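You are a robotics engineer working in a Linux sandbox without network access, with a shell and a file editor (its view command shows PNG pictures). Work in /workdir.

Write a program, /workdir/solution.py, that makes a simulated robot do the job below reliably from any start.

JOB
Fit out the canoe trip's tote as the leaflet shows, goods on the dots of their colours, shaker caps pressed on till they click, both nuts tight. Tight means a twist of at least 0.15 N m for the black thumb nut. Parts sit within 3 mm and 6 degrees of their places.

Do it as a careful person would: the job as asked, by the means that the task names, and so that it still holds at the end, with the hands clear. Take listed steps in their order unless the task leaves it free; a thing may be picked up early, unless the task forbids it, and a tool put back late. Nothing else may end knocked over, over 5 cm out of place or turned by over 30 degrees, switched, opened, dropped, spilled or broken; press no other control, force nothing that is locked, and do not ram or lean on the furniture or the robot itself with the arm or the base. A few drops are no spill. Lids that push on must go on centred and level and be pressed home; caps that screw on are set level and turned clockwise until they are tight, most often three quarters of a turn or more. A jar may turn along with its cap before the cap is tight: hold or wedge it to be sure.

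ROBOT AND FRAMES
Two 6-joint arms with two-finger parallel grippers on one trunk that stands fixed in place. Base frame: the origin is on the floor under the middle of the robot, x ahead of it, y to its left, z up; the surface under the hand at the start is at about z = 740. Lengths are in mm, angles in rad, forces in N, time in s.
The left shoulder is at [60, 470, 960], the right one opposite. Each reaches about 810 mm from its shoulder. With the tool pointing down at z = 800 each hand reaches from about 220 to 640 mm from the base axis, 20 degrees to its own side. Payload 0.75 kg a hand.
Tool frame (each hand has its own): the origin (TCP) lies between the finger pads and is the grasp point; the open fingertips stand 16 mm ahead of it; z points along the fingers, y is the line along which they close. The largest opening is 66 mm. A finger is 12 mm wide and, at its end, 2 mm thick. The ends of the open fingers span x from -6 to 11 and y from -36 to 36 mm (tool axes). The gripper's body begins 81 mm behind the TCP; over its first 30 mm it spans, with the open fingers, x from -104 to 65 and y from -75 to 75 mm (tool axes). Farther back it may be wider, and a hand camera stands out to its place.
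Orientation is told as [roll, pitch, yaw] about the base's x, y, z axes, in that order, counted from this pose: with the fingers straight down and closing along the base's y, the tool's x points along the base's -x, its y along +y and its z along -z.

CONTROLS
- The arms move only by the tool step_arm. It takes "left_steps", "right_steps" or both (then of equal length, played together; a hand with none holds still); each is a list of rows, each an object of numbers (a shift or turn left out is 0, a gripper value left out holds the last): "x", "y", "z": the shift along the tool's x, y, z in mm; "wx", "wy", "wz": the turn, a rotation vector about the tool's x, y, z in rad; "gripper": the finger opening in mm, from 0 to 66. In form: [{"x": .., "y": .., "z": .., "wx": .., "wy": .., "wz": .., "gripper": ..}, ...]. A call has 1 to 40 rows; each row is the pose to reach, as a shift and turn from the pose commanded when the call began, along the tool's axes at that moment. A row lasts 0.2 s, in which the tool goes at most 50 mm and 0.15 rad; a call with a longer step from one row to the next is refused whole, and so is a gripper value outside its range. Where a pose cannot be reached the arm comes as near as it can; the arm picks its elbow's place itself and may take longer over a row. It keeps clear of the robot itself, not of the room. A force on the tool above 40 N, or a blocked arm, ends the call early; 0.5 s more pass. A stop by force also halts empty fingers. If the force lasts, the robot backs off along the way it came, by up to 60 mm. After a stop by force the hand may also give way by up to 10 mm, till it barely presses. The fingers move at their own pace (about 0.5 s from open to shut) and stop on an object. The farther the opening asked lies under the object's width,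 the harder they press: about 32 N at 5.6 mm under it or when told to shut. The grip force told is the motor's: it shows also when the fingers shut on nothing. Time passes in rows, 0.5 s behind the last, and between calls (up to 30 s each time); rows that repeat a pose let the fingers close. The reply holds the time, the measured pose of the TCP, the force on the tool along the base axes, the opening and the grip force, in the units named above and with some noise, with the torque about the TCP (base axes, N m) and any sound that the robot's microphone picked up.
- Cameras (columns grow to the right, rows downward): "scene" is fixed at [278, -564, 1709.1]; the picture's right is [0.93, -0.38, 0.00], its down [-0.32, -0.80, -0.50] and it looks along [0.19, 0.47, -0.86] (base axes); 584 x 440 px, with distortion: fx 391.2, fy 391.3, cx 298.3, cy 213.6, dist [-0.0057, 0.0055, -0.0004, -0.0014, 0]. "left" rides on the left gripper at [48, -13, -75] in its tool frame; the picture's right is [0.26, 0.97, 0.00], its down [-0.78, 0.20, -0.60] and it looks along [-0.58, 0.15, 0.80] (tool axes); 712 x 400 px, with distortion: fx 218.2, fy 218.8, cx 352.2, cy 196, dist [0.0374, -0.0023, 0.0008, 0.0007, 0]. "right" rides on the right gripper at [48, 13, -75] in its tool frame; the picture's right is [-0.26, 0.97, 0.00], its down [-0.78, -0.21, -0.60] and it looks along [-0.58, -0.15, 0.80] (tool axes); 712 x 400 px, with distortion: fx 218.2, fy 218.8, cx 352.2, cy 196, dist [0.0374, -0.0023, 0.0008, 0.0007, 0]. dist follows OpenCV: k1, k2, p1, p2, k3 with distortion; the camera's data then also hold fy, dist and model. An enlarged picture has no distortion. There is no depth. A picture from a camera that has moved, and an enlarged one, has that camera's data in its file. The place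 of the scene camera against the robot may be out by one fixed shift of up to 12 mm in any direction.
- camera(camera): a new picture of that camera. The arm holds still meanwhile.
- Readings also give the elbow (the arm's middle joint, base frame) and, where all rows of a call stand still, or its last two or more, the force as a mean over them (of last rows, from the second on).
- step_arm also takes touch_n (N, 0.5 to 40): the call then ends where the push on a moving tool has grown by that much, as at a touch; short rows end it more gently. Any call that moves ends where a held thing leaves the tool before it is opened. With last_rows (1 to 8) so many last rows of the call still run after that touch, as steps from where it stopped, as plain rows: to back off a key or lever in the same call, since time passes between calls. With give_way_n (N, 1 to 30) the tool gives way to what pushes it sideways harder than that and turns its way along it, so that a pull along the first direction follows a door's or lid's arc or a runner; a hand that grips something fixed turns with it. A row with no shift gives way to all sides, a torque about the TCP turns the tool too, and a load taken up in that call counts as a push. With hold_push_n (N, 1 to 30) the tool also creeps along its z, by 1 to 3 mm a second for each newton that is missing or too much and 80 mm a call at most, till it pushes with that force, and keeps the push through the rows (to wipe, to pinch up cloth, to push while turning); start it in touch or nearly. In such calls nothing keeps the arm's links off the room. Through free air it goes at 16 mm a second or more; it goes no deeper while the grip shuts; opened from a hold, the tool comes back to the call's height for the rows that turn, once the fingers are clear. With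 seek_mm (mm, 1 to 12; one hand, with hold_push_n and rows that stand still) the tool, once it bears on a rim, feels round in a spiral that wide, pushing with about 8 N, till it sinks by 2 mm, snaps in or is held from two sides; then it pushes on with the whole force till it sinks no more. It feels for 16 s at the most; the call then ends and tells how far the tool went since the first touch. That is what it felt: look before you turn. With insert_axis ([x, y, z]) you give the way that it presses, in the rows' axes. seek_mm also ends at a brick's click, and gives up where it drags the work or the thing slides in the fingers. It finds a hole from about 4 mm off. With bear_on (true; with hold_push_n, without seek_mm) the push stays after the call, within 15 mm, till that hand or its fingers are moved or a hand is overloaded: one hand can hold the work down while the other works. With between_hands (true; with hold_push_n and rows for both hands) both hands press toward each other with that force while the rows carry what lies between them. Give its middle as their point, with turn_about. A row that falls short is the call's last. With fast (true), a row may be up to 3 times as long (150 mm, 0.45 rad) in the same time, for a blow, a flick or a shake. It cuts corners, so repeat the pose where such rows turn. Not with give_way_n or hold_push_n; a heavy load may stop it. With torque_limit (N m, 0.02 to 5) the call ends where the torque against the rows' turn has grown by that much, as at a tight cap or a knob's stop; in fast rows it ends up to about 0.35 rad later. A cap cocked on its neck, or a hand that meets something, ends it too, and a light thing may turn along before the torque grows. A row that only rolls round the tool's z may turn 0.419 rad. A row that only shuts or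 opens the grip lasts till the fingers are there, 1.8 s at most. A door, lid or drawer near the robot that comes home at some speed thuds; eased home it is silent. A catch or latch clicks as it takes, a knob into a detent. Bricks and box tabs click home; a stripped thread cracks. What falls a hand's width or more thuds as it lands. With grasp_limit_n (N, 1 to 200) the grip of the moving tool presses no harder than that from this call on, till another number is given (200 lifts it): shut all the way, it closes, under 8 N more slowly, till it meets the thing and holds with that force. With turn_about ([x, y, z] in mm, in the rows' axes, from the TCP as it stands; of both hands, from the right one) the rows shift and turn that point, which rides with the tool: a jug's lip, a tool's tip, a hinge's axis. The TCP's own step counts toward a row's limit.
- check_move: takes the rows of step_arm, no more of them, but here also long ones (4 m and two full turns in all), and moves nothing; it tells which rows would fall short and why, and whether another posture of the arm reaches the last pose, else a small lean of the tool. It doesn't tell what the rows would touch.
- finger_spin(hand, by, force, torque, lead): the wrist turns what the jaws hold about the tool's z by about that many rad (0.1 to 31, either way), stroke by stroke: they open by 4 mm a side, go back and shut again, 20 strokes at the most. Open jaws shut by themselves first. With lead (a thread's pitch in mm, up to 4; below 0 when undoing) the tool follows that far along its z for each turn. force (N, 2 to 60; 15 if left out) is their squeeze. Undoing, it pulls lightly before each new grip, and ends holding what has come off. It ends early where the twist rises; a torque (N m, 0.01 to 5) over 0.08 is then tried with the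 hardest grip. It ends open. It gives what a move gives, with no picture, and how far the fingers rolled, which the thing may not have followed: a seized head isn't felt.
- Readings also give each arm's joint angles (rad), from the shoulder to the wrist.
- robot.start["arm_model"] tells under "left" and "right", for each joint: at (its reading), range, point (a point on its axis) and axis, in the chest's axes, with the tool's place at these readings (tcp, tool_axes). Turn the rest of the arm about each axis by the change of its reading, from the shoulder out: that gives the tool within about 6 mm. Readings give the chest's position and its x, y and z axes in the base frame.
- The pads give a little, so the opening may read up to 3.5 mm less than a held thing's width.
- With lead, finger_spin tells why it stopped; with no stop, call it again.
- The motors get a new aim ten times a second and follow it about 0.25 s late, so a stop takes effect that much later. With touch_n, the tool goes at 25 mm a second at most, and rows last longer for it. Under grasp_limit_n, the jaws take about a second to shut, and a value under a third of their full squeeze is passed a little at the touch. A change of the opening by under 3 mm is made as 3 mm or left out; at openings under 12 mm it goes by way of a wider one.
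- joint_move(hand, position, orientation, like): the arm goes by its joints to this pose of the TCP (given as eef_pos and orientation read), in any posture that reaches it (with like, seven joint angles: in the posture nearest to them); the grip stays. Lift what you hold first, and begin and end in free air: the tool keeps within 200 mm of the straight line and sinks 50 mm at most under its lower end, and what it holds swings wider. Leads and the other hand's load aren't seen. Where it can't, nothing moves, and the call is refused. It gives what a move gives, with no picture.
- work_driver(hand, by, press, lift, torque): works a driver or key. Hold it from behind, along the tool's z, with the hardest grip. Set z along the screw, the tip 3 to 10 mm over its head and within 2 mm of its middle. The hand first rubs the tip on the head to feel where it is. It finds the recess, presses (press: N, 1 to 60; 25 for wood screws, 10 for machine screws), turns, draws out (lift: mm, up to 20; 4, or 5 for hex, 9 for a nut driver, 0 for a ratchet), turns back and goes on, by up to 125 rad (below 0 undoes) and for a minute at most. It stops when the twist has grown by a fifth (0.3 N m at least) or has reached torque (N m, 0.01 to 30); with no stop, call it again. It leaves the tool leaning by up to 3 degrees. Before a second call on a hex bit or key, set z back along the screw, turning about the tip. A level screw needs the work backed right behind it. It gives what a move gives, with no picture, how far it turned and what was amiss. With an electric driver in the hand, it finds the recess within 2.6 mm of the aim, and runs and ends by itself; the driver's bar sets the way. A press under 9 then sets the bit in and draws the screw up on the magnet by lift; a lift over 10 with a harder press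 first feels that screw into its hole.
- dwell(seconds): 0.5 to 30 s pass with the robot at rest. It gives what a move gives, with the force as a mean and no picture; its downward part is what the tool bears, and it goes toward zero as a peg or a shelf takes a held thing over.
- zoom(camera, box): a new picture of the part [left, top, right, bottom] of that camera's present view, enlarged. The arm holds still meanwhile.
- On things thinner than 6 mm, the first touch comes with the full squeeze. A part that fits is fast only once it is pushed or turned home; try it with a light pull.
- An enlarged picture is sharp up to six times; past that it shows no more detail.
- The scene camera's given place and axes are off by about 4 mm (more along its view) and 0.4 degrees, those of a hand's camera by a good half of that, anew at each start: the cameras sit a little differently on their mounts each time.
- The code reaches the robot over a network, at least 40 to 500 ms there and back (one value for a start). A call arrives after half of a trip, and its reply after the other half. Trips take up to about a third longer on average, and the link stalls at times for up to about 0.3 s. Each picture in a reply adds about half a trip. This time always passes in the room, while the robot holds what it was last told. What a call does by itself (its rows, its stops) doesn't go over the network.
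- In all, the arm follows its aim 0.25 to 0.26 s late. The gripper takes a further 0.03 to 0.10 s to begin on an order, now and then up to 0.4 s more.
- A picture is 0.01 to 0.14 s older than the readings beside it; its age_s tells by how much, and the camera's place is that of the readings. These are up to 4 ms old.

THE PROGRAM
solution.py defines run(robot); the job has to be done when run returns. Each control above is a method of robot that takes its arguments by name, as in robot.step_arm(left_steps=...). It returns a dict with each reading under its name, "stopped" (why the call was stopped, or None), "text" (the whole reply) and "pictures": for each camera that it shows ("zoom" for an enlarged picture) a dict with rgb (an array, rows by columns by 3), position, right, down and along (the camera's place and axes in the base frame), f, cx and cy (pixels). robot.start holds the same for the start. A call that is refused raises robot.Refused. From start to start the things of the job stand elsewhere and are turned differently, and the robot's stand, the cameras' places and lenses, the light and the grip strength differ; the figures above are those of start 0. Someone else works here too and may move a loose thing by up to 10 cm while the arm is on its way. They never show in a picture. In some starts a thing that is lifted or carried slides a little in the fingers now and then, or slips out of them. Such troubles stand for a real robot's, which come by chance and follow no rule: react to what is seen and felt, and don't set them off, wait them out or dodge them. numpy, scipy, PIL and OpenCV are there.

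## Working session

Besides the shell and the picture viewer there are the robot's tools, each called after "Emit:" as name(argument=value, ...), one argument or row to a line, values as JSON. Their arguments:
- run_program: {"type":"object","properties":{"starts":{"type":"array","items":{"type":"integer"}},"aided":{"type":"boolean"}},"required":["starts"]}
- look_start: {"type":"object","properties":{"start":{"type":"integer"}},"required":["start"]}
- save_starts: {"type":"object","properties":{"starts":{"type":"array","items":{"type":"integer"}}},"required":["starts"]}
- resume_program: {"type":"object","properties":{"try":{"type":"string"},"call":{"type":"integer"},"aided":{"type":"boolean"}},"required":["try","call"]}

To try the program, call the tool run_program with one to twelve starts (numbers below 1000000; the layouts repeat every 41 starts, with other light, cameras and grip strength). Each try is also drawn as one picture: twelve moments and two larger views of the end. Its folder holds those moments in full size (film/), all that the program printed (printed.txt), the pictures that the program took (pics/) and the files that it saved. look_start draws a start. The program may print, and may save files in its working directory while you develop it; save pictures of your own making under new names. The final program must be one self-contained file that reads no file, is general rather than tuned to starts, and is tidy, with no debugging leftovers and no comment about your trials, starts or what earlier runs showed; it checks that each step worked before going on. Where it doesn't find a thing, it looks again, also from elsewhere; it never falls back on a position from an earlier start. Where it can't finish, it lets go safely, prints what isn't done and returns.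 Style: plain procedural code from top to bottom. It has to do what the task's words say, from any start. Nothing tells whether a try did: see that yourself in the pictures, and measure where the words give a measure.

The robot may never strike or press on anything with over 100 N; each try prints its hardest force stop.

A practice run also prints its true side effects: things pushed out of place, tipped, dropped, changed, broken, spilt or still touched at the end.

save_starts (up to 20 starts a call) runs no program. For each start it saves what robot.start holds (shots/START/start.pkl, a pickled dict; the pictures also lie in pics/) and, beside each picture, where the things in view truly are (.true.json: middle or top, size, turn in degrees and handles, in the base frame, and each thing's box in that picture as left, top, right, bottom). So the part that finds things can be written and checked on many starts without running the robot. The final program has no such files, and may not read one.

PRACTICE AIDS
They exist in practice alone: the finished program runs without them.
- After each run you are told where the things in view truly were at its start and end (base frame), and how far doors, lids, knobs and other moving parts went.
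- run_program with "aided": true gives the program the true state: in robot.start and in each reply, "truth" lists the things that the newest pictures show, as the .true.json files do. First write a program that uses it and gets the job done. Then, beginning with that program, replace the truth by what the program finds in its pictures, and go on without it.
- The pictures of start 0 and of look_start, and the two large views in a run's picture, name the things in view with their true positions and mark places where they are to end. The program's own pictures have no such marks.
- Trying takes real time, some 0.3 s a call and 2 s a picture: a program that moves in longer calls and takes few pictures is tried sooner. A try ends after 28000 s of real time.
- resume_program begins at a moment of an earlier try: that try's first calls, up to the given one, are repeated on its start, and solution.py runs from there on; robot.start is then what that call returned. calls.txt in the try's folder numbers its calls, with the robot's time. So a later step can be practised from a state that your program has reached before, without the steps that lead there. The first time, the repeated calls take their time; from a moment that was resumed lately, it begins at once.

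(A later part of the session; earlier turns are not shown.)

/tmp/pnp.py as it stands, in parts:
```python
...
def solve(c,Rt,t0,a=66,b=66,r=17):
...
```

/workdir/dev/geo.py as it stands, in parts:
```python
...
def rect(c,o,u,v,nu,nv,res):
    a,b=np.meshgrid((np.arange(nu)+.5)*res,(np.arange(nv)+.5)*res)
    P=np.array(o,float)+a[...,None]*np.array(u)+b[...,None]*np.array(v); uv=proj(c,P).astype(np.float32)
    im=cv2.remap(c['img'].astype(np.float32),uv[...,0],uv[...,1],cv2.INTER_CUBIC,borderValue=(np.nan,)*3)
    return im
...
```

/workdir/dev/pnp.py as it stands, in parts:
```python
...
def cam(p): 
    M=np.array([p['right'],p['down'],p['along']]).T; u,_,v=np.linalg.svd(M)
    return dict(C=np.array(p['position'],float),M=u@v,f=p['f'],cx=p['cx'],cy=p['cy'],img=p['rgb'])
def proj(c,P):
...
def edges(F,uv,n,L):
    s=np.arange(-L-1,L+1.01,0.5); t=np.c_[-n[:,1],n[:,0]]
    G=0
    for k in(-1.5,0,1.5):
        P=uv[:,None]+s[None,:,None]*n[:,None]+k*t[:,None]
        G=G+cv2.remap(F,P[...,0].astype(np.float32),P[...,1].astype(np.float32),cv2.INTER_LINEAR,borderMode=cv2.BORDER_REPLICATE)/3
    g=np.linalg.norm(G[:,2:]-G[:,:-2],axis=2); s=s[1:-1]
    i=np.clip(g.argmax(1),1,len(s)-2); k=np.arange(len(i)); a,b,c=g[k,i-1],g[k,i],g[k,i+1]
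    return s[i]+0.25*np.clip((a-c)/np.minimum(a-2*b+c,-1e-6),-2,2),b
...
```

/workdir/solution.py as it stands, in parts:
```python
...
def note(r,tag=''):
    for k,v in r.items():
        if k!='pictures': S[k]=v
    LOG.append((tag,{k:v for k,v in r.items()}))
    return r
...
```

```bash
cd /workdir/dev/src; cat > 01_base.py <<'EOF'
"""Fit out the canoe trip's tote: dividers, goods, shaker caps, carrying bar and thumb nuts.

Poses are 4 x 4 matrices in the base frame, lengths are in mm and angles in rad. A thing is a dict with
its kind, its name and its pose; its frame lies at the middle of its foot, with z up.
"""
import math
import pickle, time, traceback  #DBG

import cv2
import numpy as np
from scipy.optimize import least_squares, linear_sum_assignment
from scipy.spatial import ConvexHull
from scipy.spatial.transform import Rotation

TABLE = 740.0
HANDS = ("left", "right")
SIDE = {"left": 1.0, "right": -1.0}
OTHER = {"left": "right", "right": "left"}
UP = np.array([0.0, 0.0, 1.0])

STATE = {}
ARMS = {}
THINGS = []
LOG = []  #DBG
def dbg(*a):  #DBG
    with open('dbg.txt', 'a') as f: print(f"[{STATE.get('calls', 0)} {STATE.get('time', 0):.0f}s]", *[np.round(v, 2).tolist() if isinstance(v, (np.ndarray, float, np.floating)) else v for v in a], file=f)  #DBG
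def six(T): return np.r_[T[:3, 3], np.degrees(turn_of(T))]  #DBG


class Trouble(Exception):
    """A step did not come out as it should."""


# ---------------------------------------------------------------- poses

def rot_x(a):
    c, s = math.cos(a), math.sin(a)
    return np.array([[1.0, 0, 0], [0, c, -s], [0, s, c]])


def rot_y(a):
    c, s = math.cos(a), math.sin(a)
    return np.array([[c, 0, s], [0, 1.0, 0], [-s, 0, c]])


def rot_z(a):
    c, s = math.cos(a), math.sin(a)
    return np.array([[c, -s, 0], [s, c, 0], [0, 0, 1.0]])


def rot_about(w):
    angle = math.sqrt(w[0] ** 2 + w[1] ** 2 + w[2] ** 2)
    if angle < 1e-9:
        return np.eye(3)
    k = np.array([[0, -w[2], w[1]], [w[2], 0, -w[0]], [-w[1], w[0], 0]]) / angle
    return np.eye(3) + math.sin(angle) * k + (1 - math.cos(angle)) * k @ k


def pose(place=(0, 0, 0), axes=None):
    T = np.eye(4)
    T[:3, 3] = place
    if axes is not None:
        T[:3, :3] = axes
    return T


def flat(x, y, yaw=0.0, z=TABLE):
    return pose((x, y, z), rot_z(yaw))


def inverse(T):
    return pose(-T[:3, :3].T @ T[:3, 3], T[:3, :3].T)


def apply(T, points):
    return np.asarray(points, float) @ T[:3, :3].T + T[:3, 3]


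def shifted(T, by):
    return pose(T[:3, 3] + by, T[:3, :3])


def turn_of(T):
    return Rotation.from_matrix(T[:3, :3]).as_rotvec()


def twist_of(T):
    return np.concatenate([T[:3, 3], turn_of(T)])


def twisted(x):
    return pose(x[:3], rot_about(x[3:6]))


def yaw_of(T):
    return math.atan2(T[1, 0], T[0, 0])


def tilt_of(T):
    return math.acos(min(1.0, max(-1.0, T[2, 2])))


def wrapped(a):
    return (a + math.pi) % (2 * math.pi) - math.pi


def heading(a):
    return np.array([math.cos(a), math.sin(a), 0.0])


def between(A, B, t):
    return pose(A[:3, 3] + t * (B[:3, 3] - A[:3, 3]), A[:3, :3] @ rot_about(t * turn_of(inverse(A) @ B)))


def pointing_down(yaw, lean=0.0):
    """Tool axes with the camera looking toward yaw, and the fingers leaning that way by lean."""
    return rot_z(yaw) @ rot_y(math.pi - lean)


# ---------------------------------------------------------------- kinematics

UPPER_ARM = np.array([60.0, 0.0, 300.0])
FOREARM = 300.0
WRIST_TO_TCP = 200.0
SHOULDER = {hand: np.array([60.0, 470.0 * SIDE[hand], 960.0]) for hand in HANDS}
JOINT_LOW = np.array([-2.9, -1.7, 0.5, -2.2, 0.2, -2.92])
JOINT_HIGH = np.array([2.9, 1.15, 2.75, 2.2, 2.12, 2.92])
MOUNT = {hand: pose((47.72, -12.63 * SIDE[hand], -75.0),
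                    rot_z(-math.pi / 2 - 0.2587 * SIDE[hand]) @ rot_x(0.6395) @ rot_z(math.pi)) for hand in HANDS}


def links(hand, q):
    """The elbow, the wrist and the tool pose at these six joint angles."""
    way = -SIDE[hand]
    axes = rot_z(way * q[0]) @ rot_y(q[1])
    elbow = SHOULDER[hand] + axes @ UPPER_ARM
    axes = axes @ rot_y(q[2])
    wrist = elbow + FOREARM * axes[:, 2]
    axes = axes @ rot_z(way * q[3]) @ rot_y(q[4]) @ rot_z(way * q[5])
    return elbow, wrist, pose(wrist + WRIST_TO_TCP * axes[:, 2], axes)


def forward(hand, q):
    return links(hand, q)[2]


def backward(hand, T):
    """The joint angles, elbow up, for a tool pose; beyond its reach the arm is taken as stretched."""
    way = -SIDE[hand]
    x, y, z = T[:3, 3] - WRIST_TO_TCP * T[:3, 2] - SHOULDER[hand]
    upper, crook = math.hypot(UPPER_ARM[0], UPPER_ARM[2]), math.atan2(UPPER_ARM[0], UPPER_ARM[2])
    bend = math.acos(min(1.0, max(-1.0, (x * x + y * y + z * z - upper ** 2 - FOREARM ** 2) / (2 * upper * FOREARM))))
    swing = math.atan2(y, x)
    lift = (math.atan2(math.hypot(x, y), z) - crook
            - math.atan2(FOREARM * math.sin(bend), upper + FOREARM * math.cos(bend)))
    W = (rot_z(swing) @ rot_y(lift + bend + crook)).T @ T[:3, :3]
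    return np.array([way * swing, lift, bend + crook, way * math.atan2(W[1, 2], W[0, 2]),
                     math.acos(min(1.0, max(-1.0, W[2, 2]))), way * math.atan2(W[2, 1], -W[2, 0])])


def joint_errors(q, trim):
    """How far the links truly stand from the motors' readings: offsets, sag under their weight and gearing."""
    fore = q[1] + q[2]
    on_wrist = 0.7 * (math.sin(fore) * math.cos(q[4]) + math.cos(fore) * math.sin(q[4]) * math.cos(q[3]))
    on_elbow = 3.7 * math.sin(fore) + on_wrist
    on_shoulder = 6.4 * math.sin(q[1] + 0.2) + on_elbow
    on_roll = -0.7 * math.sin(fore) * math.sin(q[4]) * math.sin(q[3])
    load = np.array([0.0, on_shoulder - 7, on_elbow - 3.5, on_roll, on_wrist, 0.0])
    return trim[0:6] + trim[12:18] * load + trim[18:24] * (q - (0.7, 0.4, 1.2, 0.0, 1.3, 0.0))


def true_tool(hand, q, trim=None):
    return forward(hand, q + joint_errors(q, ARMS[hand]["trim"] if trim is None else trim))


def true_mount(hand, trim=None):
    return MOUNT[hand] @ twisted((ARMS[hand]["trim"] if trim is None else trim)[6:12])


def joints_for(hand, T, spare=0.0):
    """The motor angles that truly put the tool at T, or None where that is out of reach."""
    real = backward(hand, T)
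    if real[2] < JOINT_LOW[2] - 0.1:
        return None
    q = real - joint_errors(real - ARMS[hand]["trim"][:6], ARMS[hand]["trim"])
    return q if (q > JOINT_LOW + spare).all() and (q < JOINT_HIGH - spare).all() else None


EOF
cat > 02_motion.py <<'EOF'
# ---------------------------------------------------------------- motion

PLAY = np.array([4.5, 12.0, 8.0, 3.0, 4.0, 4.0]) * 1e-3
OPEN = 66.0


def note(reply):
    """Take in the readings of a reply."""
    STATE["text"] = reply["text"]
    STATE['calls'] = STATE.get('calls', -1) + 1; STATE['time'] = reply.get('time_s', STATE.get('time', 0))  #DBG
    if 'truth' in reply: STATE['truth'] = reply['truth']  #DBG
    for hand in HANDS:
        if hand + "_eef_pos" in reply:
            arm = ARMS[hand]
            axes = Rotation.from_euler("xyz", reply[hand + "_orientation"]).as_matrix() @ pointing_down(0.0)
            arm["read"] = pose(reply[hand + "_eef_pos"], axes)
            arm["q"] = backward(hand, pose(arm["read"][:3, 3] + arm["bias"][:3], rot_about(arm["bias"][3:]) @ axes))
            arm["width"] = reply[hand + "_width"]
            arm["force"] = np.array(reply[hand + "_contact_force"])
            arm["torque"] = np.array(reply[hand + "_wrist_torque"])
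    return reply


def wake(robot):
    STATE.clear()
    STATE["robot"] = robot
    THINGS.clear()
    for hand in HANDS:
        ARMS[hand] = {"trim": np.zeros(24), "bias": np.zeros(6), "slack": np.zeros(6), "held": None, "looks": 0}
    note(robot.start)
    for arm in ARMS.values():
        arm["aim"] = arm["q"].copy()


def tool(hand):
    return true_tool(hand, ARMS[hand]["q"])


def restart(hand):
    """After a stop, or a move that the robot made by itself, the command lies where the arm is."""
    ARMS[hand].update(aim=ARMS[hand]["q"].copy(), slack=np.zeros(6))


def play_rows(hand, path, pressing=False, grip=None, **options):
    """Send one row for each set of joint angles, leading each joint by the play that its friction takes up."""
    arm = ARMS[hand]
    while len(path):
        start = inverse(forward(hand, arm["aim"] + arm["slack"]))
        aim, slack, rows = arm["aim"], arm["slack"], []
        for q in path[:40]:
            lead = np.clip(slack + 4 * (q - aim), -PLAY, PLAY)
            step = twist_of(start @ forward(hand, q + lead))
            if rows and np.linalg.norm(step[3:]) > 2.6:
                break
            aim, slack = q, lead
            rows.append(dict(zip(("x", "y", "z", "wx", "wy", "wz"), map(float, step))))
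            if grip is not None:
                rows[-1]["gripper"] = float(grip)
        path = path[len(rows):]
        reply = note(STATE["robot"].step_arm(**{hand + "_steps": rows}, **options))
        arm.update(aim=aim if pressing else arm["q"].copy(), slack=slack)
        extra = [l for l in reply['text'].split('\n') if not l.startswith(('time_s', 'left_', 'right_', 'chest')) and 'joints allow' not in l]  #DBG
        if extra: dbg('  !!', hand, extra)  #DBG
        if reply["stopped"] or "out of reach" in reply["text"]:
            restart(hand)
            return False
    return True


def paced(hand, path, pace):
    """Fill in a path of joint angles so that no row is longer than pace, with a gentle start and end."""
    path = np.array([ARMS[hand]["aim"]] + list(path))
    fine = np.concatenate([np.linspace(a, b, 2 + int(np.abs(b - a).max() / 0.05))[1:] for a, b in zip(path, path[1:])])
    fine = np.vstack([path[:1], fine])
    poses = [forward(hand, q) for q in fine]
    steps = [max(np.linalg.norm(b[:3, 3] - a[:3, 3]) / pace, np.linalg.norm(b[:3, :3] - a[:3, :3]) / 1.414 / (pace / 330),
                 1e-6) for a, b in zip(poses, poses[1:])]
    along = np.concatenate([[0], np.cumsum(steps)])
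    count = int(along[-1] + (2.0 if along[-1] > 1 else 1.0))
    weights = np.minimum(1.0, np.minimum(np.arange(count), np.arange(count)[::-1]) * 0.5 + 0.5)
    marks = np.cumsum(weights) / weights.sum() * along[-1]
    return [np.array([np.interp(mark, along, joint) for joint in fine.T]) for mark in marks]


def sweep(hand, path, pace=30.0, **options):
    return play_rows(hand, paced(hand, path, pace), **options)


def line_to(hand, A, B, spacing=10.0):
    """Joint angles along the straight line from A to B, or None where it leaves the arm's reach."""
    count = 1 + int(max(np.linalg.norm(B[:3, 3] - A[:3, 3]), 150 * np.linalg.norm(turn_of(inverse(A) @ B))) / spacing)
    path = [joints_for(hand, between(A, B, (i + 1) / count), -0.07) for i in range(count)]
    if any(q is None for q in path) or any(np.abs(a - b).max() > 1 for a, b in zip(path, path[1:])):
        return None
    return path


def aimed(hand):
    return true_tool(hand, ARMS[hand]["aim"])


def glide(hand, T, pace=15.0, **options):
    """Move the tool along a straight line to T."""
    path = line_to(hand, aimed(hand), T, min(pace, 10.0))
    if path is None:
        raise Trouble(f"the {hand} hand can't reach along its line")
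    return sweep(hand, path, pace, **options)


def set_fingers(hand, width, **options):
    """Open or shut the fingers while the arm keeps its command."""
    note(STATE["robot"].step_arm(**{hand + "_steps": [{"gripper": float(width)}] * 3}, **options))


def settle(hand, T, marks=((0, 0, 0),), within=0.6, way=-UP, run_in=12.0, tries=6):
    """Bring the tool to T so that the marks (tool frame) are right across the way, running in along the way.

    Friction leaves a joint off by an amount that repeats when it comes from the same side, so every try
    backs off and comes in again, with the miss of the last one taken out.
    """
    arm = ARMS[hand]
    goal, before = joints_for(hand, T, -0.07), joints_for(hand, shifted(T, -run_in * way), -0.15)
    if goal is None or before is None:
        raise Trouble(f"the {hand} hand can't reach its place")
    travel = np.where(np.abs(goal - before) < 0.008, np.copysign(0.008, goal - before), goal - before)
    for attempt in range(tries):
        rows = paced(hand, [goal - travel], 15.0) + [goal - travel * t for t in (1.0, 0.6, 0.25, 0.0)]
        if not play_rows(hand, rows):
            raise Trouble(f"the {hand} hand met something")
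        miss = apply(tool(hand), marks) - apply(T, marks)
        along = miss @ way
        across = np.linalg.norm(miss - np.outer(along, way), axis=1).max()
        if across < within * (1 + 0.15 * attempt) and np.abs(along).max() < 1.0 + within:
            break
    dbg('    settle', hand, attempt + 1, across, along)  #DBG


EOF
cat > 03_shapes.py <<'EOF'
# ---------------------------------------------------------------- shapes
# A shape holds convex solids (as planes), points on its sharp edges with their directions, and barrels:
# upright round parts (x, y, low z, low radius, high z, high radius) whose outline depends on the view.

PLANES = 20
FLOOR = 9.0
WALL = 52.0
POST = 151.0
STUD = 176.0
STUD_X = 146.5
PITCH = 66.0
DOT_RADIUS = 16.75
GOODS = {
    "oil flask": ("flask", -1.5, 0.5, (0.09, 0.08, -0.56)),
    "syrup flask": ("flask", -0.5, 0.5, (0.01, -0.41, -0.69)),
    "soap flask": ("flask", 0.5, 0.5, (-0.90, -0.32, 0.37)),
    "match tin": ("tin", 1.5, 0.5, (-0.28, -0.10, 0.23)),
    "salt shaker": ("shaker", -1.5, -0.5, (0.32, 0.49, 0.74)),
    "pepper shaker": ("shaker", -0.5, -0.5, (-0.87, -0.71, -0.40)),
    "cinnamon shaker": ("shaker", 0.5, -0.5, (-0.23, -0.51, -0.54)),
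    "chili shaker": ("shaker", 1.5, -0.5, (-0.01, -0.83, -0.67)),
}
DOTS = np.array([(column * PITCH, row * PITCH, FLOOR) for _, column, row, _ in GOODS.values()])
DOT_TINTS = np.array([tint for *_, tint in GOODS.values()])


def hull(corners):
    corners = np.asarray(corners, float)
    planes = ConvexHull(corners).equations
    planes = planes[np.unique(np.round(planes * (200, 200, 200, 5)), axis=0, return_index=True)[1]]
    assert len(planes) <= PLANES, len(planes)  #DBG
    middle = (corners.min(0) + corners.max(0)) / 2
    return np.resize(planes, (PLANES, 4)), middle, np.linalg.norm(corners - middle, axis=1).max()


def block(xs, ys, zs):
    return hull([(x, y, z) for x in xs for y in ys for z in zs])


def drum(x, y, z0, r0, z1, r1):
    turns = np.arange(16) * math.pi / 8
    return hull([(x + r * math.cos(a), y + r * math.sin(a), z) for z, r in ((z0, r0), (z1, r1)) for a in turns])


def edge(*corners):
    rows = []
    for a, b in zip(np.array(corners, float), np.array(corners[1:], float)):
        length = np.linalg.norm(b - a)
        count = max(1, round(length))
        rows += [np.concatenate([a + (b - a) * (i + 0.5) / count, (b - a) / length]) for i in range(count)]
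    return np.array(rows)


def ring(x, y, z, radius):
    a = np.linspace(0, 2 * math.pi, max(12, round(2 * math.pi * radius)), endpoint=False)
    return np.column_stack([x + radius * np.cos(a), y + radius * np.sin(a), 0 * a + z, -np.sin(a), np.cos(a), 0 * a])


def shape(solids, edges=(), barrels=()):
    planes, middles, radii = map(np.array, zip(*solids))
    return {"planes": planes, "middles": middles, "radii": radii, "barrels": list(barrels),
            "edges": np.vstack(list(edges) + [np.zeros((0, 6))])}


def tote_shape():
    solids = [block((-139.5, 139.5), (-73.5, 73.5), (0, FLOOR))]
    edges = [ring(x, y, z + 0.2, DOT_RADIUS) for x, y, z in DOTS] + [edge((-129.5, -68.5, WALL), (129.5, -68.5, WALL))]
    barrels = []
    for s in (-1, 1):
        solids += [block((-139.5, 139.5), (63.5 * s, 73.5 * s), (0, WALL)), block((129.5 * s, 139.5 * s), (-73.5, 73.5), (0, WALL)),
                   hull([(s * STUD_X + u * a, v * b, z) for u in (-1, 1) for v in (-1, 1) for a, b in ((7, 11.8), (5.8, 13))
                         for z in (4, POST)]), drum(s * STUD_X, 0, POST, 3, STUD, 3)]
        barrels += [(s * STUD_X, 0, POST + 2, 3, STUD - 2, 3)]
        barrels += [(s * STUD_X + u * 5, v * 11, WALL + 10, 2, POST - 4, 2) for u in (-1, 1) for v in (-1, 1)]
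        edges += [edge((-139, 73.5 * s, WALL), (139, 73.5 * s, WALL))]
        for x in (-PITCH, 0, PITCH):
            for u in (-1, 1):
                edges += [edge((x + 4.3 * u, 63.5 * s, WALL), (x + 4.3 * u, 68.5 * s, WALL)),
                          edge((x + 2.9 * u, 63.5 * s, FLOOR + 10), (x + 2.9 * u, 63.5 * s, WALL - 4))]
        for a, b in ((-129.5, -70.3), (-61.7, -4.3), (4.3, 61.7), (70.3, 129.5)):
            edges += [edge((a, 63.5 * s, WALL), (b, 63.5 * s, WALL))]
        for v in (-1, 1):
            edges += [edge((129.5 * s, 63.5 * v, WALL), (129.5 * s, 4.3 * v, WALL), (134.5 * s, 4.3 * v, WALL)),
                      edge((139.5 * s, 73 * v, WALL), (139.5 * s, 15 * v, WALL)),
                      edge((129.5 * s, 2.9 * v, FLOOR + 10), (129.5 * s, 2.9 * v, WALL - 4))]
    return shape(solids, edges, barrels)


def finger_shape(s):
    return shape([hull([(x, s * y, z) for x, y, z in ((7, 0, 16), (-6, 0, 16), (7, 3, 16), (-6, 3, 16), (18, 0, -50), (-18, 0, -50),
                                                   (18, 40, -50), (-18, 40, -50))])])


SHAPES = {"tote": tote_shape(), "finger+": finger_shape(1), "finger-": finger_shape(-1)}


def fingers(T, width):
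    return [{"kind": "finger+", "pose": T @ pose((0, width / 2, 0))}, {"kind": "finger-", "pose": T @ pose((0, -width / 2, 0))}]


def solids_of(things, grow=0.0):
    """The planes, middles and radii of all solids of these things, in the base frame."""
    planes, middles, radii = [np.zeros((0, PLANES, 4))], [np.zeros((0, 3))], [np.zeros(0)]
    for thing in things:
        form = SHAPES[thing["kind"]]
        planes.append(form["planes"] @ inverse(thing["pose"]) - (0, 0, 0, grow))
        middles.append(apply(thing["pose"], form["middles"]))
        radii.append(form["radii"] + 2 * abs(grow))
    return np.concatenate(planes), np.concatenate(middles), np.concatenate(radii)


def hidden(points, eye, solids):
    """Which of the points have one of the solids between them and the eye."""
    planes, middles, radii = solids
    rays = points - eye
    length = np.linalg.norm(rays, axis=1, keepdims=True)
    along = np.clip((rays / length) @ (middles - eye).T, 0, length)
    point, solid = np.nonzero(((middles - eye) ** 2).sum(1) - along * (2 * (rays / length) @ (middles - eye).T - along) < radii ** 2)
    near = np.einsum("nkj,nj->nk", planes[solid, :, :3], points[point]) + planes[solid, :, 3]
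    far = (planes[..., :3] @ eye + planes[..., 3])[solid]
    cut = near / np.where(near == far, 1e-9, near - far)
    enter = np.where(near > 0, np.where(far > 0, 2.0, cut), 0.0).max(1, initial=0)
    leave = np.where((near <= 0) & (far > 0), cut, 1.0).min(1, initial=1)
    result = np.zeros(len(points), bool)
    result[point[enter < leave]] = True
    return result


EOF
cat > 04_vision.py <<'EOF'
# ---------------------------------------------------------------- pictures and edge fits

WIDE = {"f": 218.2, "cx": 352.2, "cy": 196.0, "size": (712, 400)}
LEVEL = np.array([1.0, 1.0, 0.0, 0.0, 0.0, 1.0])
SPREAD = np.random.default_rng(0).random(20000)


def project(view, points):
    seen = apply(inverse(view["pose"]), points)
    depth = np.maximum(seen[..., 2:], 1e-3)
    return view["f"] * seen[..., :2] / depth + (view["cx"], view["cy"])


def in_frame(view, pixels, margin=3):
    return ((pixels >= margin) & (pixels <= np.array(view["size"]) - 1 - margin)).all(-1)


def wide_view(hand, T):
    return dict(WIDE, pose=T @ true_mount(hand))


def snap(hand, points=None, margin=8):
    """An enlarged picture from a hand's camera, of its whole view or of the part that holds the points."""
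    arm = ARMS[hand]
    box = np.array([0, 0, *WIDE["size"]], float)
    if points is not None:
        view = wide_view(hand, tool(hand))
        pixels = np.clip(project(view, points), 0, WIDE["size"])
        middle, half = (pixels.max(0) + pixels.min(0)) / 2, (pixels.max(0) - pixels.min(0)) / 2 + margin
        half = min(356.0, max(half[0], half[1] * 1.78, 60.0)) * np.array([1, 1 / 1.78])
        middle = np.clip(middle, half, WIDE["size"] - half)
        box = np.concatenate([middle - half, middle + half])
    picture = note(STATE["robot"].zoom(camera=hand, box=[round(v) for v in box]))["pictures"]["zoom"]
    axes = Rotation.from_matrix(np.array([picture["right"], picture["down"], picture["along"]]).T).as_matrix()
    read = pose(picture["position"], axes) @ inverse(MOUNT[hand])
    arm["looks"] += 1
    bias = np.concatenate([read[:3, 3] - arm["read"][:3, 3], turn_of(read @ inverse(arm["read"]))])
    arm["bias"] += (bias - arm["bias"]) / min(arm["looks"], 8)
    q = backward(hand, read)
    rgb = np.asarray(picture["rgb"], np.uint8)
    view = {"hand": hand, "q": q, "tool": true_tool(hand, q), "width": arm["width"], "rgb": rgb, "size": rgb.shape[1::-1],
            "f": picture["f"], "cx": picture["cx"], "cy": picture["cy"]}
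    view["pose"] = view["tool"] @ true_mount(hand)
    view["hands"] = fingers(view["tool"], arm["width"]) + fingers(tool(OTHER[hand]), ARMS[OTHER[hand]]["width"])
    view['call'] = STATE['calls']; LOG.append(('view', {k: (cv2.imencode('.jpg', v, [1, 97])[1] if k == 'rgb' else v) for k, v in view.items()}, [dict(t) for t in THINGS], STATE.get('truth'), {h: ARMS[h]['trim'].copy() for h in HANDS}))  #DBG
    return view


def toned(view):
    """The picture with its dark parts lifted and its grain smoothed."""
    if "toned" not in view:
        view["toned"] = cv2.GaussianBlur(np.sqrt(view["rgb"].astype(np.float32) * 255), (0, 0), 0.8)
    return view["toned"]


def sampled(image, pixels, outside=None):
    border = {"borderMode": cv2.BORDER_REPLICATE} if outside is None else {"borderValue": (outside,) * 3}
    return cv2.remap(image, pixels.astype(np.float32), None, cv2.INTER_LINEAR, **border)


def outline(view, thing, others):
    """The visible edge points of a thing: their places, their pixels and the edges' normals in the picture."""
    form, eye = SHAPES[thing["kind"]], view["pose"][:3, 3]
    rows = [form["edges"]]
    near = apply(inverse(thing["pose"]), eye)
    for x, y, z0, r0, z1, r1 in form["barrels"]:
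        reach = math.hypot(near[0] - x, near[1] - y)
        radius = r0 + (r1 - r0) * (near[2] - z0) / (z1 - z0)
        if abs(radius) < reach:
            for s in (-1, 1):
                out = heading(math.atan2(near[1] - y, near[0] - x) + s * math.acos(radius / reach))
                rows.append(edge((x, y, z0) + r0 * out, (x, y, z1) + r1 * out))
    rows = np.vstack(rows)
    points = apply(thing["pose"], rows[:, :3])
    pixels = project(view, points)
    along = project(view, points + rows[:, 3:] @ thing["pose"][:3, :3].T) - pixels
    length = np.linalg.norm(along, axis=1)
    keep = np.flatnonzero(in_frame(view, pixels) & (length > 4 * SPREAD[:len(rows)]))
    keep = keep[~hidden(points[keep], eye, solids_of([thing], -0.4))]
    keep = keep[~hidden(points[keep], eye, solids_of([t for t in others if t is not thing], -0.3))]
    keep = keep[~hidden(points[keep], eye, solids_of(view["hands"], 0.8))]
    along = along[keep] / length[keep, None]
    return points[keep], pixels[keep], np.column_stack([along[:, 1], -along[:, 0]])


def edge_profiles(view, pixels, normals, reach):
    """The colour contrast across each edge point, in half-pixel steps from -reach to reach."""
    steps = np.arange(-2 * reach - 2, 2 * reach + 3) / 2
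    across = pixels[:, None] + steps[:, None] * normals[:, None]
    along = np.column_stack([-normals[:, 1], normals[:, 0]])[:, None]
    colours = sum(sampled(toned(view), across + k * along) for k in (-1.5, 0.0, 1.5)) / 3
    contrast = np.linalg.norm(colours[:, 4:] - colours[:, :-4], axis=2)
    return np.where(in_frame(view, across[:, 2:-2], 1), contrast, 0)


def edge_rates(view, points, normals):
    """How far each edge moves across itself in the picture for a shift of its point, in pixels per mm."""
    seen = apply(inverse(view["pose"]), points)
    rates = np.column_stack([normals, -(normals * seen[:, :2]).sum(1) / seen[:, 2]]) * view["f"] / seen[:, 2:]
    return rates @ view["pose"][:3, :3].T


def loose(item, shift, turn=0.0, about=None):
    """A thing or view whose pose a fit may change, by about that many mm and degrees along the axes of about."""
    sigma = np.concatenate([np.broadcast_to(shift, 3), np.radians(np.broadcast_to(turn, 3))])
    return {"item": item, "first": item["pose"], "about": item["pose"] if about is None else about,
            "sigma": np.maximum(sigma, (1e-3, 1e-3, 1e-3, 1e-6, 1e-6, 1e-6))}


def gather(views, things, free, reach):
    """Edge profiles of the things in the views, with how each answers to the free poses (in sigmas)."""
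    profiles, slopes, owners = [], [], []
    others = THINGS + [t for t in things if not any(t is known for known in THINGS)]
    for view in views:
        for index, thing in enumerate(things):
            points, pixels, normals = outline(view, thing, others)
            if not len(points):
                continue
            rates = edge_rates(view, points, normals)
            slope = np.zeros((len(points), 6 * len(free)))
            for k, entry in enumerate(free):
                way = 1 if entry["item"] is thing or entry["item"] is thing.get("on") else -1 if entry["item"] is view else 0
                if way:
                    local = rates @ entry["about"][:3, :3]
                    arms = apply(inverse(entry["about"]), points)
                    slope[:, 6 * k:6 * k + 6] = way * np.hstack([local, np.cross(arms, local)]) * entry["sigma"]
            profiles.append(edge_profiles(view, pixels, normals, reach))
            slopes.append(slope)
            owners.append(np.full(len(points), index))
    if not profiles:
        return np.zeros((0, 4 * reach + 1)), np.zeros((0, 6 * len(free))), np.zeros(0, int)
    return np.vstack(profiles), np.vstack(slopes), np.concatenate(owners)


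def edge_peaks(profiles):
    """Where each profile has its peaks, as a strength from 0 to 1, and the peaks' places to a part of a step."""
    left, middle, right = profiles[:, :-2], profiles[:, 1:-1], profiles[:, 2:]
    peak = (middle > left) & (middle >= right) & (middle > 3.0)
    fine = np.where(peak, 0.5 * (left - right) / np.minimum(left - 2 * middle + right, -1e-6), 0)
    places = (np.arange(middle.shape[1]) - middle.shape[1] // 2 + fine) / 2
    return np.where(peak, middle ** 2 / (middle ** 2 + 10.0 ** 2), 0), places


def best_guess(strength, slopes, state, rng):
    """Search all free poses at once for the shift that puts most edges on peaks."""
    pick = rng.permutation(len(slopes))[:500]
    strength, slopes = strength[pick].astype(np.float32), slopes[pick]
    worth = max(10.0, len(pick) / 6)
    rows, middle = np.arange(len(pick)), strength.shape[1] // 2
    guesses, spread = np.zeros((1, len(state))), 1.0
    for blur, count, keep in ((6.0, 3000, 30), (4.0, 1500, 15), (2.5, 900, 6), (2.0, 500, 1)):
        table = cv2.sepFilter2D(strength, -1, np.exp(-0.5 * (np.arange(-18, 19) / blur) ** 2), np.ones(1), borderType=cv2.BORDER_CONSTANT)
        table = np.minimum(table, 1.0)
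        table[:, [0, -1]] = table.mean()
        scale = np.minimum(spread, blur / (1e-6 + np.sqrt((slopes ** 2).mean(0)))) if spread < 1 else 1.0
        trials = np.vstack([guesses, guesses[rng.integers(len(guesses), size=count)] + scale * rng.normal(size=(count, len(state)))])
        places = np.clip(np.rint(2 * trials @ slopes.T).astype(int) + middle, 0, 2 * middle)
        score = table[rows, places].mean(1) * worth - 0.5 * ((trials + state) ** 2).sum(1) / 2
        guesses, spread = trials[np.argsort(-score)[:keep]], spread * 0.4
    return guesses[0]


def fit(views, things, free, reach=12, search=True):
    """Change the free poses so that the things' edges lie on those in the pictures.

    Returns for each thing the share of its visible edge points that found an edge and their number, and leaves
    in each free entry how sure its pose now is (spread, in mm and rad) and what the pictures told of it (weight).
    """
    rng = np.random.default_rng(1)
    state = np.zeros(6 * len(free))
    riders = [(t, inverse(t["on"]["pose"]) @ t["pose"]) for t in THINGS if any(t.get("on") is e["item"] for e in free)]
    for width in ([reach] if search else []) + [4, 2, 1]:
        first = search and width == reach
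        profiles, slopes, owners = gather(views, things, free, reach if first else 2 * width + 1)
        if len(profiles) < 6:
            for entry in free:
                entry.update(spread=entry["sigma"], weight=np.zeros((6, 6)))
            return [(0.0, 0)] * len(things)
        strength, places = edge_peaks(profiles)
        change = best_guess(strength, slopes, state, rng) if first else np.zeros(len(state))
        for _ in range(4):
            off = places - (slopes @ change)[:, None]
            merit = strength / (1 + (off / (2.0 if first else max(0.7, 0.6 * width))) ** 2) ** 2
            best = np.arange(len(merit)), merit.argmax(1)
            weights = merit[best]
            told = slopes.T @ (slopes * weights[:, None])
            change = np.linalg.solve(told + np.eye(len(state)), slopes.T @ (weights * places[best]) - state)
        state += change
        for k, entry in enumerate(free):
            move = entry["about"] @ twisted(state[6 * k:6 * k + 6] * entry["sigma"]) @ inverse(entry["about"])
            entry["item"]["pose"] = move @ entry["first"]
        for rider, seat in riders:
            rider["pose"] = rider["on"]["pose"] @ seat
    spread = np.sqrt(np.diag(np.linalg.inv(told + np.eye(len(state)))))
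    for k, entry in enumerate(free):
        part = slice(6 * k, 6 * k + 6)
        entry.update(spread=spread[part] * entry["sigma"], weight=told[part, part] / np.outer(entry["sigma"], entry["sigma"]))
    found = np.where(np.abs(off[best]) < 1.3, strength[best], 0)
    return [(found[owners == i].mean() if (owners == i).any() else 0.0, int((owners == i).sum())) for i in range(len(things))]


def plan_view(view, z, corner, size, cell):
    """The picture laid onto the level plane at height z, and where in it that plane is in sight of the camera."""
    x, y = np.meshgrid(corner[0] + cell * np.arange(size[0]), corner[1] + cell * np.arange(size[1]))
    pixels = project(view, np.dstack([x, y, 0 * x + z]))
    if "clear" not in view:
        u, v = np.meshgrid(np.arange(0, view["size"][0] + 4, 4.0), np.arange(0, view["size"][1] + 4, 4.0))
        rays = np.column_stack([(u.ravel() - view["cx"]) / view["f"], (v.ravel() - view["cy"]) / view["f"], np.ones(u.size)])
        covered = hidden(apply(view["pose"], 130 * rays), view["pose"][:3, 3], solids_of(view["hands"], 1.0))
        view["clear"] = (~covered).reshape(u.shape).astype(np.float32)
    seen = (sampled(view["clear"], pixels / 4, 0) > 0.99) & in_frame(view, pixels, 1)
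    return sampled(toned(view), pixels), seen


EOF
cat > 05_calib.py <<'EOF'
# ---------------------------------------------------------------- finding the tote and calibrating the arms

TRIM_SIGMA = np.concatenate([np.radians([3, 2, 2, 6, 3, 3]), [2, 2, 2], np.radians([0.25] * 3),
                             np.radians([1e-3, 0.05, 0.1, 0.3, 0.4, 1e-3]), np.radians([0.3, 0.3, 0.3, 0.3, 0.3, 0.05])])


def disc(inner, outer, cell):
    steps = cell * np.arange(-int(outer / cell), int(outer / cell) + 1)
    radius = np.hypot(*np.meshgrid(steps, steps))
    kernel = ((radius >= inner) & (radius <= outer)).astype(np.float32)
    return kernel / kernel.sum()


def find_dots(view, around, radius, yaws):
    """Look for the pattern of coloured dots; returns which dots were seen, and their places on the tote's floor."""
    cell, pad = 2.0, 60
    size = int(2 * radius / cell) + 2 * pad
    corner = np.array(around[:2]) - cell * size / 2
    image, seen = plan_view(view, TABLE + FLOOR, corner, (size, size), cell)
    image = np.log(image ** 2 / 255 + 12)
    inside, outside = (cv2.filter2D(image, -1, disc(a, b, cell)) for a, b in ((0, 11), (21, 27)))
    uneven = np.sqrt(np.maximum(0, cv2.filter2D(image ** 2, -1, disc(0, 13, cell)) - cv2.filter2D(image, -1, disc(0, 13, cell)) ** 2).sum(2))
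    tint, whole = inside - outside, cv2.filter2D(seen.astype(np.float32), -1, disc(0, 22, cell)) > 0.97
    likeness = []
    for wanted in DOT_TINTS:
        size_of, share = np.linalg.norm(wanted), tint @ wanted / (wanted @ wanted)
        astray = np.linalg.norm(tint - share[..., None] * wanted, axis=2) / size_of
        likeness.append((whole * np.exp(-(astray / 0.4) ** 2 - (np.log(np.maximum(share, 1e-3)) / 0.6) ** 2
                                        - (uneven / (0.3 * size_of)) ** 2)).astype(np.float32))
    near = [cv2.dilate(like, np.ones((7, 7))) for like in likeness]
    best = (0.0,)
    for yaw in yaws:
        for scale in (0.93, 1.0, 1.07):
            steps = np.rint(scale * DOTS @ rot_z(yaw).T / cell).astype(int)[:, :2]
            total = sum(like[pad + j:size - pad + j, pad + i:size - pad + i] for like, (i, j) in zip(near, steps))
            row, column = np.unravel_index(total.argmax(), total.shape)
            best = max(best, (total[row, column], steps + (pad + column, pad + row)), key=lambda entry: entry[0])
    which, places = [], []
    for index, (i, j) in enumerate(best[1] if best[0] > 2 else ()):
        patch = likeness[index][j - 5:j + 6, i - 5:i + 6]
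        if patch.size == 121 and patch.max() > 0.25:
            weights = np.maximum(patch - 0.6 * patch.max(), 0)
            middle = np.array([weights.sum(0), weights.sum(1)]) @ np.arange(-5, 6) / weights.sum()
            which.append(index)
            places.append([*(corner + cell * (middle + (i, j))), TABLE + FLOOR])
    dbg('    dots', best[0], which)  #DBG
    return which, np.array(places)


def laid_on(model, places):
    """The level pose that lays the model points on the places."""
    a, b = model - model.mean(0), places - places.mean(0)
    yaw = math.atan2((a[:, 0] * b[:, 1] - a[:, 1] * b[:, 0]).sum(), (a[:, :2] * b[:, :2]).sum())
    return flat(*(places.mean(0) - rot_z(yaw) @ model.mean(0))[:2], yaw)


def sight_of_tote(view, around, radius, yaws, doubt):
    """Where the camera stands in the tote's frame, from the dots and then the edges; None if it isn't plain to see."""
    which, places = find_dots(view, around, radius, yaws)
    if len(which) < 5:
        return None
    tote = {"kind": "tote", "pose": laid_on(DOTS[which], places)}
    pixels, dots, first = project(view, places), apply(tote["pose"], DOTS[which]), view["pose"]
    scale = np.array([40, 40, 10, 0.1, 0.1, 0.1]) * doubt
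    frame = pose(first[:3, 3])

    def misfit(x):
        trial = dict(view, pose=frame @ twisted(x * scale) @ inverse(frame) @ first)
        return np.concatenate([(project(trial, dots) - pixels).ravel() / (view["f"] / 250), x])

    view = dict(view, pose=frame @ twisted(least_squares(misfit, np.zeros(6), loss="soft_l1").x * scale) @ inverse(frame) @ first)
    for shift, turn in ((2.0, 2.0), (1.0, 0.5)):
        entry = loose(tote, shift, turn)
        (share, count), = fit([view], [tote], [entry], reach=12)
    dbg('    sight', share, count, entry['spread'][:3], np.degrees(entry['spread'][3:]))  #DBG
    if share < 0.45 or count < 150:
        return None
    return {"hand": view["hand"], "q": view["q"], "tote": inverse(view["pose"]) @ tote["pose"], "weight": entry["weight"]}


def calibrate(sights):
    """Fit both arms' errors and the tote's place to all sights of the tote; returns the tote's pose."""
    def camera(sight, trim):
        return true_tool(sight["hand"], sight["q"], trim) @ true_mount(sight["hand"], trim)

    roots = []
    for sight in sights:
        spread = np.linalg.inv(sight["weight"] + 1e-6 * np.eye(6)) + np.diag([0.2, 0.2, 0.2, 6e-4, 6e-4, 6e-4]) ** 2
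        roots.append(np.linalg.cholesky(np.linalg.inv(spread)).T)

    def misfits(x):
        trims = {"left": x[3:27] * TRIM_SIGMA, "right": x[27:] * TRIM_SIGMA}
        seat = inverse(flat(*x[:3]))
        return [root @ twist_of(seat @ camera(sight, trims[sight["hand"]]) @ sight["tote"]) for sight, root in zip(sights, roots)]

    seen = camera(sights[0], ARMS[sights[0]["hand"]]["trim"]) @ sights[0]["tote"]
    first = np.concatenate([seen[:2, 3], [yaw_of(seen)]] + [ARMS[hand]["trim"] / TRIM_SIGMA for hand in HANDS])
    x = least_squares(lambda x: np.concatenate(misfits(x) + [x[3:]]), first, loss="soft_l1", f_scale=3.0, x_scale="jac", max_nfev=25).x
    ARMS["left"]["trim"], ARMS["right"]["trim"] = x[3:27] * TRIM_SIGMA, x[27:] * TRIM_SIGMA
    dbg('  calib', len(sights), x[:2], math.degrees(x[2]), np.array([np.linalg.norm(m) for m in misfits(x)]).round(1))  #DBG
    return flat(*x[:3])


def lookout(hand, point, eye, yaw):
    """The tool pose whose camera stands at eye and has the point in the clear part of its picture."""
    sight = (np.asarray(point, float) - eye) / np.linalg.norm(np.asarray(point, float) - eye)
    axes = pointing_down(yaw)
    clear = axes @ np.array([-math.sin(0.17), 0.0, math.cos(0.17)])
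    turn = np.cross(clear, sight)
    axes = rot_about(turn / (np.linalg.norm(turn) + 1e-9) * math.acos(min(1.0, clear @ sight))) @ axes
    return pose(eye - axes @ MOUNT[hand][:3, 3], axes)


def calibration_stands(hand, tote, count):
    """Joint angles that differ as much as they can and from which the hand sees the dots."""
    rng = np.random.default_rng(2)
    dots, stands = apply(tote["pose"], DOTS), []
    for _ in range(2500):
        eye = apply(tote["pose"], (rng.uniform(-330, 330), rng.uniform(-190, 190), rng.uniform(290, 430)))
        T = lookout(hand, dots.mean(0) + rng.normal(size=3) * (40, 40, 0), eye, rng.uniform(-math.pi, math.pi))
        q = joints_for(hand, T, 0.15)
        if q is None or T[2, 3] < TABLE + STUD + 65 or T[0, 3] > tote["pose"][0, 3] + 60 or T[2, 2] > -0.7:
            continue
        view = wide_view(hand, T)
        rim = np.vstack([dots + 20 * heading(a) for a in (0, 1.57, 3.14, 4.71)])
        seen = in_frame(view, project(view, rim), 15) & ~hidden(rim, eye, solids_of(fingers(T, OPEN) + [tote], -0.3))
        if seen.reshape(4, 8).all(0).sum() >= 7:
            stands.append(q)
        if len(stands) > 90:
            break
    chosen = [ARMS[hand]["q"]]
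    for _ in range(min(count, len(stands))):
        chosen.append(max(stands, key=lambda q: min(np.linalg.norm((q - c) * (2, 2, 1.2, 2, 1.5, 0.5)) for c in chosen)))
    return sorted(chosen[1:], key=lambda q: q[5] * np.sign(-ARMS[hand]["q"][5] + 1e-6))


def park(hand):
    """Draw the hand back to its own side, high above everything."""
    sweep(hand, [joints_for(hand, pose((290, 430 * SIDE[hand], 1090), pointing_down(0.0)))], 40.0)


def find_tote_and_calibrate():
    sights, tote = [], None
    for hand in HANDS:
        park(hand)
    for hand in HANDS:
        for x, y, yaw in ((470, 30, 0.0), (560, 30, 0.0), (400, 30, 0.0), (480, 30, 3.0), (480, 150, 0.0), (480, -100, 0.0)):
            if tote is not None:
                x, y = (np.array((x, y)) - (470, 30)) / 2 + tote["pose"][:2, 3]
            eye = np.array([min(x - 110, 400), y * 0.6 + 130 * SIDE[hand], 1130])
            q = joints_for(hand, lookout(hand, (x, y, TABLE), eye, -yaw * SIDE[hand]))
            if q is None:
                continue
            sweep(hand, [q], 40.0)
            view = snap(hand, [(x + a, y + b, TABLE) for a in (-150, 150) for b in (-230, 230)])
            sight = sight_of_tote(view, (x, y), 220, np.radians(np.arange(0, 360, 4)), 1.0)
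            if sight:
                break
        else:
            raise Trouble("the tote isn't to be found")
        sights.append(sight)
        tote = {"kind": "tote", "name": "tote", "pose": calibrate(sights)}
        for number, q in enumerate(calibration_stands(hand, tote, STATE.get('ncal', 9))):
            sweep(hand, [q], 40.0)
            view = snap(hand, apply(tote["pose"], [(a, b, c) for a in (-140, 140) for b in (-74, 74) for c in (0, WALL)]))
            sight = sight_of_tote(view, tote["pose"][:3, 3], 50, yaw_of(tote["pose"]) + np.radians([-8, -4, 0, 4, 8]), 0.5)
            if sight:
                sights.append(sight)
                if number < 2:
                    tote["pose"] = calibrate(sights)
        tote["pose"] = calibrate(sights)
        park(hand)
    LOG.append(('sights', sights))  #DBG
    THINGS.append(tote)
    return tote


EOF
cd ..; cat > build.sh <<'EOF'
#!/bin/bash
# build.sh [test.py]  -> debug build with the given run();   build.sh final -> stripped
cd /workdir/dev
if [ "$1" = final ]; then cat src/*.py | grep -v '#DBG$' > ../solution.py
else cat src/*.py $1 > ../solution.py; fi
python3 -m py_compile ../solution.py && wc -l ../solution.py
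EOF
chmod +x build.sh; cat > u1.py <<'EOF'
def run(robot):
    wake(robot); STATE['ncal']=20
    try:
        t0=time.process_time(); tote=find_tote_and_calibrate(); dbg('cpu',time.process_time()-t0)
        for h in HANDS: dbg(h,np.degrees(ARMS[h]['trim'][:6]),ARMS[h]['trim'][6:9],np.degrees(ARMS[h]['trim'][9:]),ARMS[h]['bias'][:3],ARMS[h]['bias'][3:]*1e3)
    finally:
        pickle.dump(LOG,open('log.pkl','wb'))
EOF
./build.sh u1.py
```

```text
851 ../solution.py
```

Emit:
run_program(
  starts=[1,6],
  aided=true,
)

```text
start 1: the program ran to its end; ended at 125 s after 90 calls; force stops 0; side effects: none; picture: runs/010_start1/film.png
truly, at the start (base frame, mm): plywood tote middle [462.0, 4.0, 828.0], turned 88.0 degrees; long divider middle [470.0, 220.0, 778.0], turned 0.0 degrees; short divider middle [470.0, 260.0, 778.0], turned 0.0 degrees; short divider middle [470.0, 300.0, 778.0], turned 0.0 degrees; short divider middle [470.0, 340.0, 778.0], turned 0.0 degrees; salt shaker middle [492.0, -354.0, 782.0], turned -122.0 degrees; pepper shaker middle [610.0, -311.0, 782.0], turned 97.0 degrees; cinnamon shaker middle [346.0, -447.0, 782.0], turned 64.0 degrees; chili shaker middle [615.0, -81.0, 782.0], turned 134.0 degrees; oil flask middle [449.0, -224.0, 797.0], turned 171.0 degrees; syrup flask middle [718.0, -322.0, 797.0], turned -170.0 degrees; soap flask middle [315.0, -357.0, 797.0], turned 73.0 degrees; match tin middle [583.0, -483.0, 787.0], turned -84.0 degrees; carrying bar middle [339.0, 26.0, 748.0], turned -95.0 degrees; shaker cap middle [324.0, -184.0, 747.0], turned -51.0 degrees; shaker cap middle [448.0, -525.0, 747.0], turned 69.0 degrees
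truly, at the end (base frame, mm): plywood tote middle [462.0, 4.0, 828.0], turned 88.0 degrees; long divider middle [470.0, 220.0, 778.0], turned 0.0 degrees; short divider middle [470.0, 260.0, 778.0], turned 0.0 degrees; short divider middle [470.0, 300.0, 778.0], turned 0.0 degrees; short divider middle [470.0, 340.0, 778.0], turned 0.0 degrees; salt shaker middle [492.0, -354.0, 782.0], turned -122.0 degrees; pepper shaker middle [610.0, -311.0, 782.0], turned 97.0 degrees; cinnamon shaker middle [346.0, -447.0, 782.0], turned 64.0 degrees; chili shaker middle [615.0, -81.0, 782.0], turned 134.0 degrees; oil flask middle [449.0, -224.0, 797.0], turned 171.0 degrees; syrup flask middle [718.0, -322.0, 797.0], turned -170.0 degrees; soap flask middle [315.0, -357.0, 797.0], turned 73.0 degrees; match tin middle [583.0, -483.0, 787.0], turned -84.0 degrees; carrying bar middle [339.0, 26.0, 748.0], turned -95.0 degrees; shaker cap middle [324.0, -184.0, 747.0], turned -51.0 degrees; shaker cap middle [448.0, -525.0, 747.0], turned 69.0 degrees

start 6: the program ran to its end; ended at 125 s after 81 calls; force stops 0; side effects: none; picture: runs/010_start6/film.png
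truly, at the start (base frame, mm): plywood tote middle [596.0, 81.0, 828.0], turned 106.0 degrees; long divider middle [520.0, 270.0, 778.0], turned 0.0 degrees; short divider middle [520.0, 310.0, 778.0], turned 0.0 degrees; short divider middle [520.0, 350.0, 778.0], turned 0.0 degrees; short divider middle [520.0, 390.0, 778.0], turned 0.0 degrees; salt shaker middle [435.0, -425.0, 782.0], turned 92.0 degrees; pepper shaker middle [557.0, -151.0, 782.0], turned 124.0 degrees; cinnamon shaker middle [637.0, -239.0, 782.0], turned -7.0 degrees; chili shaker middle [371.0, -177.0, 782.0], turned -88.0 degrees; oil flask middle [527.0, -251.0, 797.0], turned -38.0 degrees; syrup flask middle [714.0, -308.0, 797.0], turned 59.0 degrees; soap flask middle [716.0, -148.0, 797.0], turned -166.0 degrees; match tin middle [662.0, -444.0, 787.0], turned 136.0 degrees; carrying bar middle [386.0, 29.0, 748.0], turned 102.0 degrees; shaker cap middle [460.0, -332.0, 747.0], turned 64.0 degrees; shaker cap middle [367.0, -311.0, 747.0], turned 98.0 degrees
truly, at the end (base frame, mm): plywood tote middle [596.0, 81.0, 828.0], turned 106.0 degrees; long divider middle [520.0, 270.0, 778.0], turned 0.0 degrees; short divider middle [520.0, 310.0, 778.0], turned 0.0 degrees; short divider middle [520.0, 350.0, 778.0], turned 0.0 degrees; short divider middle [520.0, 390.0, 778.0], turned 0.0 degrees; salt shaker middle [435.0, -425.0, 782.0], turned 92.0 degrees; pepper shaker middle [557.0, -151.0, 782.0], turned 124.0 degrees; cinnamon shaker middle [637.0, -239.0, 782.0], turned -7.0 degrees; chili shaker middle [371.0, -177.0, 782.0], turned -88.0 degrees; oil flask middle [527.0, -251.0, 797.0], turned -38.0 degrees; syrup flask middle [714.0, -308.0, 797.0], turned 59.0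 degrees; soap flask middle [716.0, -148.0, 797.0], turned -166.0 degrees; match tin middle [662.0, -444.0, 787.0], turned 136.0 degrees; carrying bar middle [386.0, 29.0, 748.0], turned 102.0 degrees; shaker cap middle [460.0, -332.0, 747.0], turned 64.0 degrees; shaker cap middle [367.0, -311.0, 747.0], turned 98.0 degrees
```

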